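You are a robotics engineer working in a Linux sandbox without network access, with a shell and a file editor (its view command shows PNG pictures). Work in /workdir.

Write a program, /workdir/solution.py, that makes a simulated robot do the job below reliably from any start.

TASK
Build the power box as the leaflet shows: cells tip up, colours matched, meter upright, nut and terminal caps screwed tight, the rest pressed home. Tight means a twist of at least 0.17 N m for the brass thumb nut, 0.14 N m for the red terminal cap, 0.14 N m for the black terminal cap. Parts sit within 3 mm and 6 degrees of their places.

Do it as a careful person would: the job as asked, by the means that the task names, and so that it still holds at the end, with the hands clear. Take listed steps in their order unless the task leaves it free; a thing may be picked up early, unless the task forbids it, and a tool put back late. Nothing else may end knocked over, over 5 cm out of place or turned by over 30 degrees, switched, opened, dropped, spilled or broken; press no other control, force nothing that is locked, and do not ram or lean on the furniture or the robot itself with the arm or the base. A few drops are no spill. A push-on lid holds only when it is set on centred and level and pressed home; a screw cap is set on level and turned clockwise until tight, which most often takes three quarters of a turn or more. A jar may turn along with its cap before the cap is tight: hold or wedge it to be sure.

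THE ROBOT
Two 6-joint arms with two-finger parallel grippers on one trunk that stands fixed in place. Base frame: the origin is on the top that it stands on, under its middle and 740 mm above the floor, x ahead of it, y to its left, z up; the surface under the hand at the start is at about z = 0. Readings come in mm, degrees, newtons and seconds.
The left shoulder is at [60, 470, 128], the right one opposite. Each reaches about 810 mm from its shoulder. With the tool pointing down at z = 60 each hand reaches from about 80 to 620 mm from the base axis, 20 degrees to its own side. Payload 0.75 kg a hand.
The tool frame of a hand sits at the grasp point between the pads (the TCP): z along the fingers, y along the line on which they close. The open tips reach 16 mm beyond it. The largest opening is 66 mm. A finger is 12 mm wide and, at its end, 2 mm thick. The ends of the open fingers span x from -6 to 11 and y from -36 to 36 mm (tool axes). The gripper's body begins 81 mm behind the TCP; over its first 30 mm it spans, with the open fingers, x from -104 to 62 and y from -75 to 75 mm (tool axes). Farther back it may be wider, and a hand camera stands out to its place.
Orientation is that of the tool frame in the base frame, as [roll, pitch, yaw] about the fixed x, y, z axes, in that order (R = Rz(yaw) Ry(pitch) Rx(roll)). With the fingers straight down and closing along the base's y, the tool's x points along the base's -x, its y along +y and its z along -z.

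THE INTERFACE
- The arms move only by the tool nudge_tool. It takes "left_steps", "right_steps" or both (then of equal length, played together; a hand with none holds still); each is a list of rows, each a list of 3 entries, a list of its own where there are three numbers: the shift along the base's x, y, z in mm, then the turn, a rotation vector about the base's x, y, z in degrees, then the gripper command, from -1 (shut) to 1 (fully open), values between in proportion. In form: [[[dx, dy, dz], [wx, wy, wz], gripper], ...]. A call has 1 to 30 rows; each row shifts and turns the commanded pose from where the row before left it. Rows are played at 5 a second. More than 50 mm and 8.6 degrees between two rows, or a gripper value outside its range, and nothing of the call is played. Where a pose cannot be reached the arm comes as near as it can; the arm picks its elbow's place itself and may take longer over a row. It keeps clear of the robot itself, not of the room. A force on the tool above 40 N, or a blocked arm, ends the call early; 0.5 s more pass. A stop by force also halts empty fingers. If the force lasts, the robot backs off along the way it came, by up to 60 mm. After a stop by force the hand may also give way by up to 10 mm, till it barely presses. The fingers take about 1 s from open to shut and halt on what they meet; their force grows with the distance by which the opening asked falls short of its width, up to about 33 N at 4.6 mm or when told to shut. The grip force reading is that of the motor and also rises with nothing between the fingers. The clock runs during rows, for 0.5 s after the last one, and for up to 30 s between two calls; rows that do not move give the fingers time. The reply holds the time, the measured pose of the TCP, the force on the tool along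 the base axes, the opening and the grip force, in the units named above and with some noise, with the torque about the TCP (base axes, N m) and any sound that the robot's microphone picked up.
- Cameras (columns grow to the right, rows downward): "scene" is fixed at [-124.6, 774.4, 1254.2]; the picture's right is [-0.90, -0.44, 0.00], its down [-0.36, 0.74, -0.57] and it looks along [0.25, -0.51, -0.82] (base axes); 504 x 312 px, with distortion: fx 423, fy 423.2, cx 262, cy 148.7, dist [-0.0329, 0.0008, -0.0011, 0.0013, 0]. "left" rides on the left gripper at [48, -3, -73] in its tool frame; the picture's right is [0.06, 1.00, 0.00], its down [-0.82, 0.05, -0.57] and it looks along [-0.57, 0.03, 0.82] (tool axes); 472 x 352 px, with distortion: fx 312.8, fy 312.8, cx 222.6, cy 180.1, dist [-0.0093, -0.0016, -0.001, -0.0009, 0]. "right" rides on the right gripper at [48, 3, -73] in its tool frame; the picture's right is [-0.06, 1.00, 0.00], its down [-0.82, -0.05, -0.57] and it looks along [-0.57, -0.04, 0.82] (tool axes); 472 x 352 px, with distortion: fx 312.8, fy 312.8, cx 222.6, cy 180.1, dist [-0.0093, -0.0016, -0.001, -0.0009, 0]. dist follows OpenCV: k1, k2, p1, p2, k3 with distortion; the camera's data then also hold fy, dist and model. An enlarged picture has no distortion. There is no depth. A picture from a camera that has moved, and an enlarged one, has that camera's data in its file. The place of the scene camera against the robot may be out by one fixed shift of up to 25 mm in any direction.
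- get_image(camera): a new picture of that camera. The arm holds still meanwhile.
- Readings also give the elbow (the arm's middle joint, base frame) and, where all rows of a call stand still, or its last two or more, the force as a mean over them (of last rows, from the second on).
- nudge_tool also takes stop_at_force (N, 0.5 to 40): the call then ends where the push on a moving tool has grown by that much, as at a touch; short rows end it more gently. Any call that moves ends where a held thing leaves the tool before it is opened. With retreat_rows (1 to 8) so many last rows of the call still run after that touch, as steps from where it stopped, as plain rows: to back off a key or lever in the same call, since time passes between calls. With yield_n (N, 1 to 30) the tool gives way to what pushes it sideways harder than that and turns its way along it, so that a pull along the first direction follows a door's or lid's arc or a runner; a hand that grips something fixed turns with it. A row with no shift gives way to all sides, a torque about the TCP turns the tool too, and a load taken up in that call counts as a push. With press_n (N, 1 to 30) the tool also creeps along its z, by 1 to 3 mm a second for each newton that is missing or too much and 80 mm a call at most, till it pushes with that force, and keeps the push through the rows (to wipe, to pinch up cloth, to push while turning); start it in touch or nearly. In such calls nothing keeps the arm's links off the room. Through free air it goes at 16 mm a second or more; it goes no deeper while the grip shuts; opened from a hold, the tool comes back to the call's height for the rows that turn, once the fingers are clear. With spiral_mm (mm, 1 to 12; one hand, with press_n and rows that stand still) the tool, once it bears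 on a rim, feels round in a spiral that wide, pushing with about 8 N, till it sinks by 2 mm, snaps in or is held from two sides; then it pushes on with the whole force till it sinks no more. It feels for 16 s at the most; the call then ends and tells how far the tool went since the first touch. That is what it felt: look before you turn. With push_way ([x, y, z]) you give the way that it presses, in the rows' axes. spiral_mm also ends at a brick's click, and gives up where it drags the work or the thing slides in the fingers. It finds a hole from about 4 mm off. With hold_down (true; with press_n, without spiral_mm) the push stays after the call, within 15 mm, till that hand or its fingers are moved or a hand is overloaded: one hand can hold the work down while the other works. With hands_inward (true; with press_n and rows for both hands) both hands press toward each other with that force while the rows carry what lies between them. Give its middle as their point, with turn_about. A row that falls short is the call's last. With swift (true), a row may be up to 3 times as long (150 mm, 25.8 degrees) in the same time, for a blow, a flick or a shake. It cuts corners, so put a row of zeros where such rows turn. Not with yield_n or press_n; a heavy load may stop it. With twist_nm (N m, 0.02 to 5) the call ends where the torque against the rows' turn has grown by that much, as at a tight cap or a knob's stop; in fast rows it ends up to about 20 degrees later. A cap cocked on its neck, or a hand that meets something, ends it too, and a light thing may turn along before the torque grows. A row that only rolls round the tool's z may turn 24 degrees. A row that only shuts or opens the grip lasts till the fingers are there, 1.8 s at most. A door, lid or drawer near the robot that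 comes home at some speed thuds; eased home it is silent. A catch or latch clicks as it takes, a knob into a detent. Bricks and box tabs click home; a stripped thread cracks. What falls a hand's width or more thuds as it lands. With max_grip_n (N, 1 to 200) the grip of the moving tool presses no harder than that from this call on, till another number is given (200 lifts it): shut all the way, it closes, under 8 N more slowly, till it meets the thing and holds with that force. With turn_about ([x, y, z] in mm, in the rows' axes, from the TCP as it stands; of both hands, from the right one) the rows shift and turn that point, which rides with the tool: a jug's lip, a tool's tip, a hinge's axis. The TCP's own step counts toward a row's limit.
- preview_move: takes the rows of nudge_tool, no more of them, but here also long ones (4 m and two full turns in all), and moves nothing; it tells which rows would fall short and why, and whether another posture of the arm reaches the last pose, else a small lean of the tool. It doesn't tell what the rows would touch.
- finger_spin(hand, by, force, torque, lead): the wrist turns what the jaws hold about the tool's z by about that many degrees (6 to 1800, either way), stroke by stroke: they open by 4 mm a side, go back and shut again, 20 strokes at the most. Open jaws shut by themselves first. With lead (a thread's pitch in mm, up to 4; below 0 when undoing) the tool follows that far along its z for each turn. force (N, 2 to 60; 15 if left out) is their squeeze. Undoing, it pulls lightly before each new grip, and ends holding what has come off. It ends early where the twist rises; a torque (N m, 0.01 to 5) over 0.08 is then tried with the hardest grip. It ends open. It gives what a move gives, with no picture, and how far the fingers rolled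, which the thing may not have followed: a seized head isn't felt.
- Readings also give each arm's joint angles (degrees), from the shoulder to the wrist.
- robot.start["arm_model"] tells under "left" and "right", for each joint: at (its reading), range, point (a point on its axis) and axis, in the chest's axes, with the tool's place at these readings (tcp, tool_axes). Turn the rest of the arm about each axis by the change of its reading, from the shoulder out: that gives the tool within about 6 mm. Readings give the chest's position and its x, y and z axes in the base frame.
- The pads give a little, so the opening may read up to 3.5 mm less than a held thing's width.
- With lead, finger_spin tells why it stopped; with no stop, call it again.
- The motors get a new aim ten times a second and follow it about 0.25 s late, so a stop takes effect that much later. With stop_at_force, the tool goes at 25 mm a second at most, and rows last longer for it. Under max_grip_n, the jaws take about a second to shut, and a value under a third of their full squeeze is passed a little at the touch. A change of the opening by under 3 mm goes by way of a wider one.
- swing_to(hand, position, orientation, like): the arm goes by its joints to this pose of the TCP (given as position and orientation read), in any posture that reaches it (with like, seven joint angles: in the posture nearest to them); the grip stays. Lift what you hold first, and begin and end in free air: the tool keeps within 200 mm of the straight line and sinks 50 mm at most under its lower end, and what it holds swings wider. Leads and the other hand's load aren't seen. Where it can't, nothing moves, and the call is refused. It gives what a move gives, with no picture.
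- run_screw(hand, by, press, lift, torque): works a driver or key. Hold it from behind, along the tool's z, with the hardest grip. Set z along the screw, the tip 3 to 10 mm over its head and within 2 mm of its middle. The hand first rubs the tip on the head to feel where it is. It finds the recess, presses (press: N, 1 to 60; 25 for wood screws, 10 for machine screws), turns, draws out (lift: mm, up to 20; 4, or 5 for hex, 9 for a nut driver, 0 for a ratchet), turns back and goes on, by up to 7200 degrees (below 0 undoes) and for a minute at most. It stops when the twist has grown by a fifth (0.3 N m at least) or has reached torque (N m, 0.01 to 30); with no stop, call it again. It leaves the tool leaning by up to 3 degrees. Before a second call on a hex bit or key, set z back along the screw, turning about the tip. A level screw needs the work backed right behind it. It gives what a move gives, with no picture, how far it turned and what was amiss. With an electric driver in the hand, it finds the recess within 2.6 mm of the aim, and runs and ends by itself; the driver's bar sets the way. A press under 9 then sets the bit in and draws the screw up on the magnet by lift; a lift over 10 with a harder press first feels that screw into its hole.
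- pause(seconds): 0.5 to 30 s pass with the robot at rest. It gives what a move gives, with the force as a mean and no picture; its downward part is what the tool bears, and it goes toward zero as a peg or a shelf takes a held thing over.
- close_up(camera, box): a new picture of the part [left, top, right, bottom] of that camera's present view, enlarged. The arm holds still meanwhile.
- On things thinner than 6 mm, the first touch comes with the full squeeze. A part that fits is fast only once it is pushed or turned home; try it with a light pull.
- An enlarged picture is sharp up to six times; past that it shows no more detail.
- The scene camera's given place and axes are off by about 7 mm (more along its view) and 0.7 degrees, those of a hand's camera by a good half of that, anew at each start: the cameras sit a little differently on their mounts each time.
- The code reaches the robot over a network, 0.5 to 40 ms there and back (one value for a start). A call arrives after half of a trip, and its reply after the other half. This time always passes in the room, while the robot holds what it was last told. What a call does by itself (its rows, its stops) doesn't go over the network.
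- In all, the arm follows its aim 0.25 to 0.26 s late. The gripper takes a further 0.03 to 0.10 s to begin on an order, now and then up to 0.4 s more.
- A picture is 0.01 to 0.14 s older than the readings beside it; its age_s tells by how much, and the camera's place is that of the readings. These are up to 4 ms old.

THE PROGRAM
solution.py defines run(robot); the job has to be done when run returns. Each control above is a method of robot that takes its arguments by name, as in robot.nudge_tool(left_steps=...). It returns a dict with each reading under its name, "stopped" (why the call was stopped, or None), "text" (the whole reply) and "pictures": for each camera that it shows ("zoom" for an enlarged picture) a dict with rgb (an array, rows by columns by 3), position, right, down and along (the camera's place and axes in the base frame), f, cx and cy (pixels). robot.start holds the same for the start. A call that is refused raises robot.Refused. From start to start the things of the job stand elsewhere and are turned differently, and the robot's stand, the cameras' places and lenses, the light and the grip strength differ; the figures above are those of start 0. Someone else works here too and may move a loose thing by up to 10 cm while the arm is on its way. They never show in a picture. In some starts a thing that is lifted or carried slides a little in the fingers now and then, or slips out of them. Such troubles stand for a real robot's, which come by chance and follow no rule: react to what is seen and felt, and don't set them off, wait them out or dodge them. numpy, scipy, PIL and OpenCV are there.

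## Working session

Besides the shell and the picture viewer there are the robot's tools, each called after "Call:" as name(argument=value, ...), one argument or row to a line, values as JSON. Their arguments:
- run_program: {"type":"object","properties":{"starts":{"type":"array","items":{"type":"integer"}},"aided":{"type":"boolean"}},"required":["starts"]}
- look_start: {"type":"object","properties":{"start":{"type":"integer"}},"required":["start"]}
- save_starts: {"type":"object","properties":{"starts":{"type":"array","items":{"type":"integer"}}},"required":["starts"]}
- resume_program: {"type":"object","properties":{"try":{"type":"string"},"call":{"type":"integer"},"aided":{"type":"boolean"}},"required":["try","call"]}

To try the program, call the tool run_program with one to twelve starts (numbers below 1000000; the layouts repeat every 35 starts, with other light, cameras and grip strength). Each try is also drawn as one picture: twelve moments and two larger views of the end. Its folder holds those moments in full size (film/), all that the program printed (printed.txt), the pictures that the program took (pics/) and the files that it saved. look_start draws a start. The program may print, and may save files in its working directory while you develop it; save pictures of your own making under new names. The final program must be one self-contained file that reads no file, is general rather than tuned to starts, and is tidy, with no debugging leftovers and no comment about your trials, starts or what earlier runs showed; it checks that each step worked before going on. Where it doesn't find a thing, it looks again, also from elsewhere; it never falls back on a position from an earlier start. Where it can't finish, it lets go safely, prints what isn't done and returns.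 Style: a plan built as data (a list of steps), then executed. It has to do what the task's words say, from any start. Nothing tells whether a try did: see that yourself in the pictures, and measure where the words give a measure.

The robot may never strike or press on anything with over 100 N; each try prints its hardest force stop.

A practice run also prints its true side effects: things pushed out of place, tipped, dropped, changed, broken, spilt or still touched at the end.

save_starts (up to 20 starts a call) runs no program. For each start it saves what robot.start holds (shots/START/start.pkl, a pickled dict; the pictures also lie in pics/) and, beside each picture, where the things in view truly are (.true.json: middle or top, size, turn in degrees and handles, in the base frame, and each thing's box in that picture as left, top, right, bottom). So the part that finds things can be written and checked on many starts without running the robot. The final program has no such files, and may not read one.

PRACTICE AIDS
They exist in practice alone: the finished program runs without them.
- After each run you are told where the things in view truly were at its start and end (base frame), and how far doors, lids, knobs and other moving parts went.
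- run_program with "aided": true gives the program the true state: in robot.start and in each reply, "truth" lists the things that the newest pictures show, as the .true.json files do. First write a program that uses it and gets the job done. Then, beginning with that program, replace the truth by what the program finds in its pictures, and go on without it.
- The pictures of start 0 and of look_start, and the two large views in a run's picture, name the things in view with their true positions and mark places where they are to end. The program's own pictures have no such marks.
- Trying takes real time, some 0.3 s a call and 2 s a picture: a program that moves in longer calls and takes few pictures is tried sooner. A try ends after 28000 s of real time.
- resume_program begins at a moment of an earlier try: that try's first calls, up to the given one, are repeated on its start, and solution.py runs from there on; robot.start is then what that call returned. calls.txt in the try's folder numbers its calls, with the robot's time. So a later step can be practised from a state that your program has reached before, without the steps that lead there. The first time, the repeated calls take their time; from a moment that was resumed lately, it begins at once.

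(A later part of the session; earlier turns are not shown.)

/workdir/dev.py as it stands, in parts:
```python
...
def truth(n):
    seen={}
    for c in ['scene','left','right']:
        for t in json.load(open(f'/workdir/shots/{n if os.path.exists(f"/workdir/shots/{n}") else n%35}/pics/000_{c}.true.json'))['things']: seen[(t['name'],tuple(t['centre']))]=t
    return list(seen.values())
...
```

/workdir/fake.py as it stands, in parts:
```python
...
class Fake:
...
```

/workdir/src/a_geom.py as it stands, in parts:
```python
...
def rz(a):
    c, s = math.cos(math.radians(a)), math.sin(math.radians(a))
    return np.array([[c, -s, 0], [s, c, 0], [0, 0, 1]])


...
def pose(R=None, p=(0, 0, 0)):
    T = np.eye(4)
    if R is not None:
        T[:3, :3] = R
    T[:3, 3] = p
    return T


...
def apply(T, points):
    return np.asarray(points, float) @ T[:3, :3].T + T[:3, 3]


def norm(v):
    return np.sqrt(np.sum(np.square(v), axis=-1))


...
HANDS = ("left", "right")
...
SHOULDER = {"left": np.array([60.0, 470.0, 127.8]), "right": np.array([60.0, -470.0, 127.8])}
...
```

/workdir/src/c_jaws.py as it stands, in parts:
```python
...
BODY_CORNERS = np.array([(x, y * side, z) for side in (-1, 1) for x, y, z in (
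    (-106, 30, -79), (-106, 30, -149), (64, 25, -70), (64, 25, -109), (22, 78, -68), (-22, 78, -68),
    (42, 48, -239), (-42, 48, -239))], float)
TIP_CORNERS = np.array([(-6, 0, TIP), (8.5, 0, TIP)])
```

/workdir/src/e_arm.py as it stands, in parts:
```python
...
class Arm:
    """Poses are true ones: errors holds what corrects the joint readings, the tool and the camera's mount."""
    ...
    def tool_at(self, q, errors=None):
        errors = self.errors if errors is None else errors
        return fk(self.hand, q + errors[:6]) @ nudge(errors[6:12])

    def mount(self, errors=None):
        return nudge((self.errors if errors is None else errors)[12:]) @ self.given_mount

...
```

View /tmp/a.png

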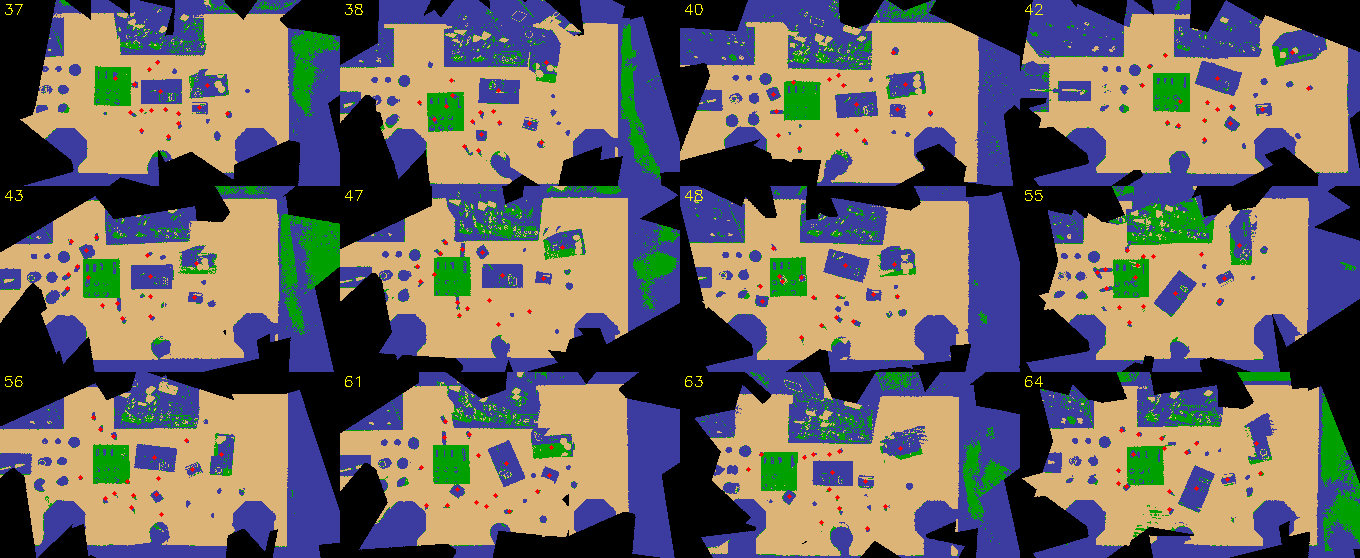

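```bash
cd /workdir; cat > /tmp/g.py <<'E'
from dev import *
from fake import Fake
import dev
rb=Fake(vars(dev),1);A=[Arm(rb,h) for h in HANDS]
print(rb.start['arm_model']['right'])
B=np.array([[*t['centre'][:2],t['yaw']] for s in range(35) for t in truth(s) if t['name']=='power box base']);print(B.min(0),B.max(0))
for s,b in enumerate(B):
    T=pose(rz(b[2]),(*b[:2],0));d=[min(norm(apply(T,p)[:2]-S[:2]) for S in SHOULDER.values()) for p in((-51,0,0),(-70,-30,0),(-70,30,0),(0,0,0))]
    if max(d)>530: print(s,b,np.round(d))
for a in A:
  for q in([0,-8,85,15,95,90],[0,-8,85,15,95,-90],[0,-12,95,-20,90,90],[0,-12,95,-20,90,-90]):
    T=a.tool_at(np.array(q,float));C=T@a.mount();P=apply(T,np.r_[BODY_CORNERS,TIP_CORNERS]);print(a.hand,q,C[:3,3],C[:3,2],P.min(0),P.max(0))
E
./py /tmp/g.py; ./lg 014_start6 'route hood' | head -120 | cut -c1-170
```

```text
{'at': [-0.13, -3.04, 0.0, 83.14, -0.06, 100.68, -0.21], 'range': [[-175.0, 175.0], [-104.0, 70.0], [0.0, 0.0], [2.0, 178.0], [-175.0, 175.0], [-105.0, 126.0], [-175.0, 175.0]], 'point': [[60.0, -470.0, -48.0], [60.0, -470.0, 0.0], [60.0, -470.0, 0.0], [103.6, -470.1, 302.8], [300.6, -470.6, 337.2], [399.1, -470.8, 354.4], [397.7, -470.9, 249.6]], 'axis': [[0.0, 0.0, 1.0], [0.0024, 1.0, 0.0], [0.0, 0.0, 0.0], [0.0024, 1.0, 0.0], [0.9851, -0.0023, 0.172], [0.0025, 1.0, -0.001], [-0.0136, -0.0009, -0.9999]], 'slides': [False, False, False, False, False, False, False], 'tcp': [396.5, -471.0, 154.6], 'tool_axes': [[-0.9999, -0.0003, 0.0128], [-0.0003, 1.0, -0.0009], [-0.0128, -0.0009, -0.9999]]}
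[ 217. -190. -179.] [410.  77.  87.]
0 [360. -29. -89.] [539. 507. 540. 533.]
1 [352.   8. -94.] [506. 473. 512. 547.]
2 [342.  -2. -90.] [507. 474. 509. 546.]
3 [347.   4.  87.] [510. 510. 478. 547.]
6 [345. -10. -90.] [515. 483. 517. 541.]
11 [364.  -1. -93.] [520. 487. 525. 559.]
12 [345. -10. -90.] [515. 483. 517. 541.]
13 [ 404.  -24. -104.] [570. 534. 583. 563.]
16 [345. -16.  84.] [491. 490. 460. 536.]
17 [348. -18. -89.] [523. 491. 524. 536.]
18 [340. -18. -91.] [519. 487. 522. 532.]
19 [332.  -1. -87.] [499. 468. 499. 542.]
21 [371.  20. -96.] [509. 475. 518. 547.]
22 [382. -15. -91.] [541. 508. 545. 557.]
23 [ 327.  -23. -173.] [553. 563. 545. 521.]
26 [ 342.  -34. -158.] [562. 561. 563. 519.]
33 [325.   9. -92.] [489. 457. 492. 532.]
left [0, -8, 85, 15, 95, 90] [380.22 548.5  390.94] [ 0.17 -0.34 -0.92] [308.56 379.93 292.79] [465.5  565.75 555.8 ]
left [0, -8, 85, 15, 95, -90] [392.55 456.72 367.91] [ 0.04  0.76 -0.64] [308.56 418.14 292.16] [465.5  604.11 555.8 ]
left [0, -12, 95, -20, 90, 90] [366.93 471.46 335.5 ] [ 0.1  -0.82 -0.56] [290.58 329.21 266.25] [447.25 523.01 527.08]
left [0, -12, 95, -20, 90, -90] [369.77 382.03 368.65] [ 0.08  0.26 -0.96] [290.58 365.6  267.1 ] [447.25 552.37 527.08]
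right [0, -8, 85, 15, 95, 90] [ 387.04 -391.68  392.05] [ 0.11 -0.34 -0.93] [ 308.56 -560.07  292.79] [ 465.5  -374.25  555.8 ]
right [0, -8, 85, 15, 95, -90] [ 385.67 -483.21  367.21] [ 0.11  0.77 -0.63] [ 308.56 -521.86  292.16] [ 465.5  -335.89  555.8 ]
right [0, -12, 95, -20, 90, 90] [ 373.75 -468.74  336.64] [ 0.04 -0.82 -0.57] [ 290.58 -610.79  266.25] [ 447.25 -416.99  527.08]
right [0, -12, 95, -20, 90, -90] [ 362.91 -557.63  367.9 ] [ 0.15  0.26 -0.95] [ 290.58 -574.4   267.1 ] [ 447.25 -387.63  527.08]
  50   62.5 route hood 33 [('right', '[478.9 -349.6 137.9 | -180.0 9.0 -122.0]', '[345.1 -10.1 149.9 | 180.0 9.0 179.8]')]
  50   62.5   travel right [ 13.33  10.61  86.39   6.76  76.28 -42.12] level 0 slack 5.27
  51   68.8       > r{9} [ 474.7  -350.74  173.51] F [ 0.8 -0.2  4.2] M [-0.16, 0.29, 0.01] w 23.5 0.1  
  52   68.8   locate hood view 28 0.54 [479.2 -349.5 -1.0 | -0.2 -0.1 -31.9] was [479.8 -348.1 0.0 | 0.0 0.0 -32.0]
  53   69.6       > r{1} [ 478.51 -350.16  166.39] F [ 1.8 -0.7  4.8] M [0.02, 0.36, 0.0] w 23.5 0.0  
  54   70.9       > r{4} [ 478.56 -349.29  138.54] F [1.8 0.5 4.6] M [-0.16, 0.28, 0.04] w 23.5 0.1  
  59   73.8   locate hood view 29 0.39 [479.0 -349.1 -1.0 | -0.2 0.0 -31.9] was [479.2 -349.5 -1.0 | -0.2 -0.1 -31.9]
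  60   74.9       > r{1} [ 478.36 -350.29  136.44] F [5.4 0.3 1. ] M [0.12, 0.18, 0.0] w 11.6 33.3  
  60   74.9   gripped 11.6 of 12
  60   74.9   travel right [ 61.34  40.34  31.69  -8.02 103.34  62.73] level 290 slack 9.78
  61   80.3       > r{24} [342.72  -9.58 204.31] F [1. 3. 2.] M [-0.24, 0.04, -0.07] w 11.6 32.3  
  62   80.3   gauge view 30 0.45 162 [ 0.23 -0.72  0.03  0.24 -0.28 -0.03] [19.8 -0.1 136.1 | 171.3 0.1 -89.8]
  63   80.3   sight view 31 0.0 0 [0. 0. 0. 0. 0. 0.] [346.8 -10.1 0.0 | 0.0 0.0 -90.2]
  64   81.1       > r{1} [347.75  -9.88 190.96] F [15.8 26.9  4.4] M [-0.23, 0.02, -0.04] w 11.6 33.0  
  65   82.4       > r{4} [346.2  -12.59 160.55] F [14.7 24.5  1.2] M [-0.27, 0.22, 0.01] w 11.6 33.2  
  66   82.4   sight view 32 0.0 0 [0. 0. 0. 0. 0. 0.] [346.8 -10.1 0.0 | 0.0 0.0 -90.2]
  71   86.1   over [1.3 0.6 10.4 | -0.0 0.2 -0.8]
  72   87.2       > r{3} [345.81 -13.28 159.15] F [ -8.8 -14.9  -8. ] M [0.31, -0.06, 0.01] w 11.6 33.1  
  72   87.2   sunk [3.3 -0.3 9.6 | -0.1 -0.1 -0.7]
  73   88.1       > r{2} [345.11 -13.87 157.66] F [5.  8.  5.2] M [0.29, -0.27, 0.0] w 11.6 32.9  
  73   88.1   SUNK 0 -0.14 [4.6 -1.5 8.1 | -0.4 -0.4 -0.7]
  74   88.1   TRUTH hood [ 4. -2.  9.] yaw -91.0 tilt 0 [20.0, 157.0] carrier [345.0, -10.0, 53.0] -90.0 {}
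  75   88.8       > r{1} [345.19 -14.39 161.76] F [-0.1 -0.5 -4.4] M [0.0, 0.13, 0.03] w 11.6 32.6  
  76   92.6       > r{10, 'press_n': 8, 'spiral_mm': 4, 'push_way': [0, 0, -1]} [346.28 -10.7  149.06] F [ -6.3 -12.4  -7.4] M [0.23, -0.21, 0.04] w 11.6 33.0 STOP stoppe
  76   92.6   spiralled [-3.1 2.7 -0.4 | 0.9 1.5 -0.4]
  77   92.6   TRUTH hood [0. 0. 0.] yaw -90.0 tilt 0 [12.0, 148.0] carrier [345.0, -10.0, 53.0] -90.0 {}
  78   93.6       > r{2} [346.28 -10.7  149.06] F [1.  0.3 5.6] M [-0.03, 0.02, 0.01] w 11.6 33.2  
  78   93.6   pushed 3 [-3.3 2.7 -0.4 | 0.9 1.6 -0.4]
  79   94.5       > r{2} [346.18 -10.7  149.06] F [ 1.   2.  10.2] M [0.09, 0.08, 0.0] w 11.6 33.2  
  79   94.5   pushed 6 [-3.3 2.6 -0.4 | 0.9 1.6 -0.4]
  80   95.4       > r{2} [346.18 -10.79 148.96] F [ 9.5 16.3 20.4] M [-0.57, 0.25, -0.05] w 11.6 33.3  
  80   95.4   pushed 10 [-3.7 2.9 -0.4 | 1.0 1.8 -0.3]
  81   95.4   TRUTH hood [0. 0. 0.] yaw -90.0 tilt 0 [12.0, 148.0] carrier [345.0, -10.0, 53.0] -90.0 {}
  82   96.4       > r{2} [346.18 -10.79 148.96] F [ 2.5  4.6 18.7] M [-0.2, -0.13, -0.05] w 11.6 33.1  
  82   96.4   pushed 14 [-3.7 2.9 -0.4 | 1.0 1.8 -0.3]
  83   97.3       > r{2} [346.09 -10.79 148.96] F [10.4 18.  30.5] M [-0.49, 0.35, -0.09] w 11.6 32.7  
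  83   97.3   pushed 18 [-3.9 2.8 -0.4 | 1.0 1.9 -0.4]
  84   98.5       > r{2} [346.19 -10.78 149.06] F [ -5.1 -10.9  -5.2] M [0.2, -0.2, 0.02] w 11.6 33.7 STOP stopped in row 2 (right hand): the force on the tool passed its
  85   99.2       > r{1} [346.19 -10.79 149.06] F [ -5.5 -10.6  -5.3] M [0.28, -0.22, 0.06] w 11.6 33.3  stops so far: 1, the hardest at 40 N
  86  100.2       > r{1} [345.89 -11.29 149.06] F [ -7.9 -14.4  -5.4] M [0.34, -0.15, 0.04] w 15.7 0.1  stops so far: 1, the hardest at 40 N
  87  101.7       > r{5} [346.76 -10.25 192.01] F [ -9.9 -18.2  -7.4] M [0.23, -0.22, 0.06] w 15.7 0.0  stops so far: 1, the hardest at 40 N
  88  101.7   sight view 36 0.0 0 [0. 0. 0. 0. 0. 0.] [346.8 -10.1 0.0 | 0.0 0.0 -90.2]
  89  101.7   TRUTH hood [0. 0. 0.] yaw -90.0 tilt 0 [12.0, 148.0] carrier [345.0, -10.0, 53.0] -90.0 {}
  89  101.7 ===== Step(part='knob', onto='hood', place=(36, 0, 104), depth=12, twist=None)
  89  101.7 FAILED min() iterable argument is empty
  90  102.6       > r{1} [346.36 -10.54 192.71] F [ -6.2 -11.8  -2.8] M [0.04, 0.0, 0.01] w 25.7 0.1  stops so far: 1, the hardest at 40 N
  91  103.8       > r{3} [346.42  -9.5  240.64] F [ -6.1 -12.   -4.5] M [0.37, -0.1, 0.04] w 25.7 0.0  right hand out of reach, approached as far as the arm can: row 3 (r
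  91  103.8 ===== Step(part='outlet', onto='hood', place=(74, -28, 89), depth=15, twist=None)
  91  103.8 FAILED min() iterable argument is empty
  92  104.8       > r{1} [347.58 -10.24 241.01] F [-4.4 -9.1 -3.1] M [0.3, -0.1, 0.04] w 35.6 0.2  stops so far: 1, the hardest at 40 N
  93  105.7       > r{2} [337.26 -29.68 270.83] F [ 2.5  3.6 -5.8] M [0.33, -0.09, 0.08] w 35.6 0.0  stops so far: 1, the hardest at 40 N
  93  105.7 ===== Step(part='meter', onto='hood', place=(74, 28, 89), depth=15, twist=None)
  93  105.7 route meter 52 [('right', '[238.3 69.4 34.5 | 180.0 27.0 -135.0]', '[369.0 -87.4 135.5 | -180.0 27.0 -150.2]')]
  93  105.7   travel right [ 76.65  30.86  78.97 -18.3   47.87  45.05] level 130 slack 4.04
  94  108.8       > r{11} [235.55  64.45  78.87] F [-0.1  0.8  5. ] M [-0.28, 0.14, -0.09] w 47.5 0.0  stops so far: 1, the hardest at 40 N
  95  108.8   locate meter view 38 0.39 [243.2 74.3 0.6 | 0.8 0.5 -79.6] was [242.8 73.9 0.0 | 0.0 0.0 -75.0]
  96  109.7       > r{2} [237.65  68.44  68.83] F [ -2.2 -13.5  -0.4] M [0.27, 0.11, 0.09] w 47.5 0.0  stops so far: 1, the hardest at 40 N
  97  111.0       > r{4} [238.09  70.61  37.97] F [0.4 2.1 5.4] M [-0.3, 0.06, -0.17] w 47.5 0.0  stops so far: 1, the hardest at 40 N
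  99  111.7   locate meter view 39 0.34 [243.1 74.8 0.7 | 1.5 0.6 -71.4] was [243.2 74.3 0.6 | 0.8 0.5 -79.6]
 100  113.2       > r{1} [238.29  69.7   34.86] F [-0.6 -7.4  2.8] M [0.31, 0.03, 0.13] w 34.3 33.1  stops so far: 1, the hardest at 40 N
 100  113.2   gripped 34.3 of 36
 100  113.2   travel right [ 57.34  11.88  88.71 -17.64  58.21  45.78] level 190 slack 6.54
 101  116.2       > r{12} [367.18 -83.6  172.4 ] F [1.7 4.3 3.8] M [-0.26, 0.25, -0.1] w 34.3 32.9  stops so far: 1, the hardest at 40 N
 102  116.2   gauge view 40 0.18 115 [-0.65 -0.7   1.55  0.23 -1.06 -1.6 ] [9.4 0.1 35.0 | 156.1 9.4 -71.6]
 103  116.2   sight view 41 0.45 184 [ 0.55 -0.08 -0.45  0.17 -0.03 -0.26] [347.7 -9.8 11.8 | 0.0 0.2 -90.4]
 104  117.0       > r{1} [368.37 -86.79 169.39] F [ 7.4 13.4  0.1] M [-0.34, 0.1, -0.08] w 34.3 33.0  stops so far: 1, the hardest at 40 N
 105  118.1       > r{3} [367.29 -86.95 159.68] F [0.3 1.2 5. ] M [-0.27, 0.21, -0.06] w 34.3 33.2  stops so far: 1, the hardest at 40 N
 106  118.1   sight view 42 0.43 140 [-0.1   0.   -0.18  0.04 -0.08 -0.15] [347.9 -9.7 11.6 | 0.1 0.2 -90.6]
 107  118.8   over [0.1 -0.4 18.7 | -0.3 0.1 0.0]
 108  120.0       > r{3} [369.39 -87.46 149.06] F [0.3 1.6 4.8] M [-0.36, 0.07, -0.08] w 34.3 33.3  stops so far: 1, the hardest at 40 N
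 108  120.0   sunk [0.4 0.1 13.0 | -0.7 -0.2 -0.3]
 109  120.9       > r{2} [369.29 -87.96 146.65] F [2.2 3.9 4.5] M [0.16, -0.23, 0.05] w 34.3 32.7  heard: pop / stops so far: 1, the hardest at 40 N
 109  120.9   SUNK 0 4.43 [0.9 -0.3 10.6 | -1.2 -0.2 -0.7]
 110  120.9   TRUTH meter [ 0.52  0.3  11.  ] yaw -96.0 tilt 4 [111.0, 139.0] carrier [345.0, -10.0, 80.0] -91.0 {}
 111  121.8       > r{2} [368.61 -89.13 138.66] F [3.4 3.9 5.6] M [-0.21, 0.16, -0.13] w 34.3 33.0  stops so far: 1, the hardest at 40 N
 111  121.8   pushed 3 [2.3 -0.7 2.6 | -0.7 -0.5 -0.7]
 112  122.7       > r{2} [368.41 -88.73 137.25] F [2.1 3.5 5.6] M [0.34, -0.42, 0.27] w 34.3 33.2  heard: snap / stops so far: 1, the hardest at 40 N
 112  122.7   pushed 6 [1.8 -0.8 1.2 | -0.6 -0.4 -0.4]
 113  123.6       > r{2} [368.32 -88.73 137.15] F [ 1.8  4.7 13.1] M [0.22, -0.24, 0.19] w 34.3 33.1  stops so far: 1, the hardest at 40 N
 113  123.6   pushed 10 [1.8 -0.9 1.1 | -0.6 -0.4 -0.5]
 114  123.6   TRUTH meter [-0.09  0.3   1.3 ] yaw -96.0 tilt 1 [102.0, 129.0] carrier [345.0, -11.0, 81.0] -91.0 {}
 115  124.6       > r{2} [368.32 -88.83 137.15] F [ 7.6 10.1 19.6] M [0.11, 0.03, 0.03] w 34.3 33.0  stops so far: 1, the hardest at 40 N
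 115  124.6   pushed 14 [1.9 -0.9 1.1 | -0.6 -0.4 -0.5]
 116  125.5       > r{2} [368.32 -88.93 137.15] F [ 5.7  4.5 16.2] M [0.68, -0.3, 0.3] w 34.6 33.2  stops so far: 1, the hardest at 40 N
 116  125.5   pushed 18 [2.1 -0.9 1.1 | -0.5 -0.5 -0.4]
 117  126.4       > r{2} [368.12 -89.03 137.06] F [12.4 16.3 25.7] M [0.55, -0.16, 0.22] w 34.6 32.9  stops so far: 1, the hardest at 40 N
 117  126.4   pushed 22 [2.3 -1.0 1.0 | -0.4 -0.8 -0.4]
 118  127.1       > r{1} [368.22 -89.03 137.16] F [-2.6 -4.3 -3.8] M [0.21, -0.15, 0.16] w 34.6 32.4  stops so far: 1, the hardest at 40 N
 119  128.1       > r{1} [368.62 -89.83 136.96] F [-4.1 -5.3 -3.6] M [0.24, -0.17, 0.13] w 40.5 0.1  stops so far: 1, the hardest at 40 N
 120  129.6       > r{5} [370.33 -89.64 177.21] F [ 1.7  2.5 -6.2] M [0.26, -0.21, 0.07] w 40.5 0.1  stops so far: 1, the hardest at 40 N
 121  129.6   sight view 45 0.41 159 [-0.54 -0.7   1.21 -0.02 -0.07  0.06] [347.4 -10.4 12.7 | 0.2 0.2 -90.5]
 122  129.6   TRUTH meter [-0.48  0.29  1.  ] yaw -96.0 tilt 0 [103.0, 129.0] carrier [345.0, -11.0, 81.0] -91.0 {}
 122  129.6 ===== Step(part='red cap', onto='hood', place=(-70, -30, 107), depth=12, twist=0.14)
 122  129.6 FAILED min() iterable argument is empty
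 123  130.6       > r{1} [370.13 -89.65 178.31] F [ 0.7  1.3 -7. ] M [0.21, -0.18, 0.04] w 50.5 0.0  stops so far: 1, the hardest at 40 N
 124  131.7       > r{3} [370.82 -88.99 228.21] F [-3.  -3.7 -6.3] M [0.21, -0.23, 0.03] w 50.5 0.1  stops so far: 1, the hardest at 40 N
 124  131.7 ===== Step(part='black cap', onto='hood', place=(-70, 30, 107), depth=12, twist=0.14)
 124  131.7 FAILED min() iterable argument is empty
 125  132.6       > r{1} [370.92 -88.49 228.51] F [2.8 4.7 0.4] M [-0.26, 0.1, -0.06] w 60.5 0.0  stops so far: 1, the hardest at 40 N
 126  133.7       > r{3} [371.49 -88.63 275.85] F [ -7.4 -11.4  -7.3] M [0.15, -0.23, 0.04] w 60.5 0.0  stops so far: 1, the hardest at 40 N
```

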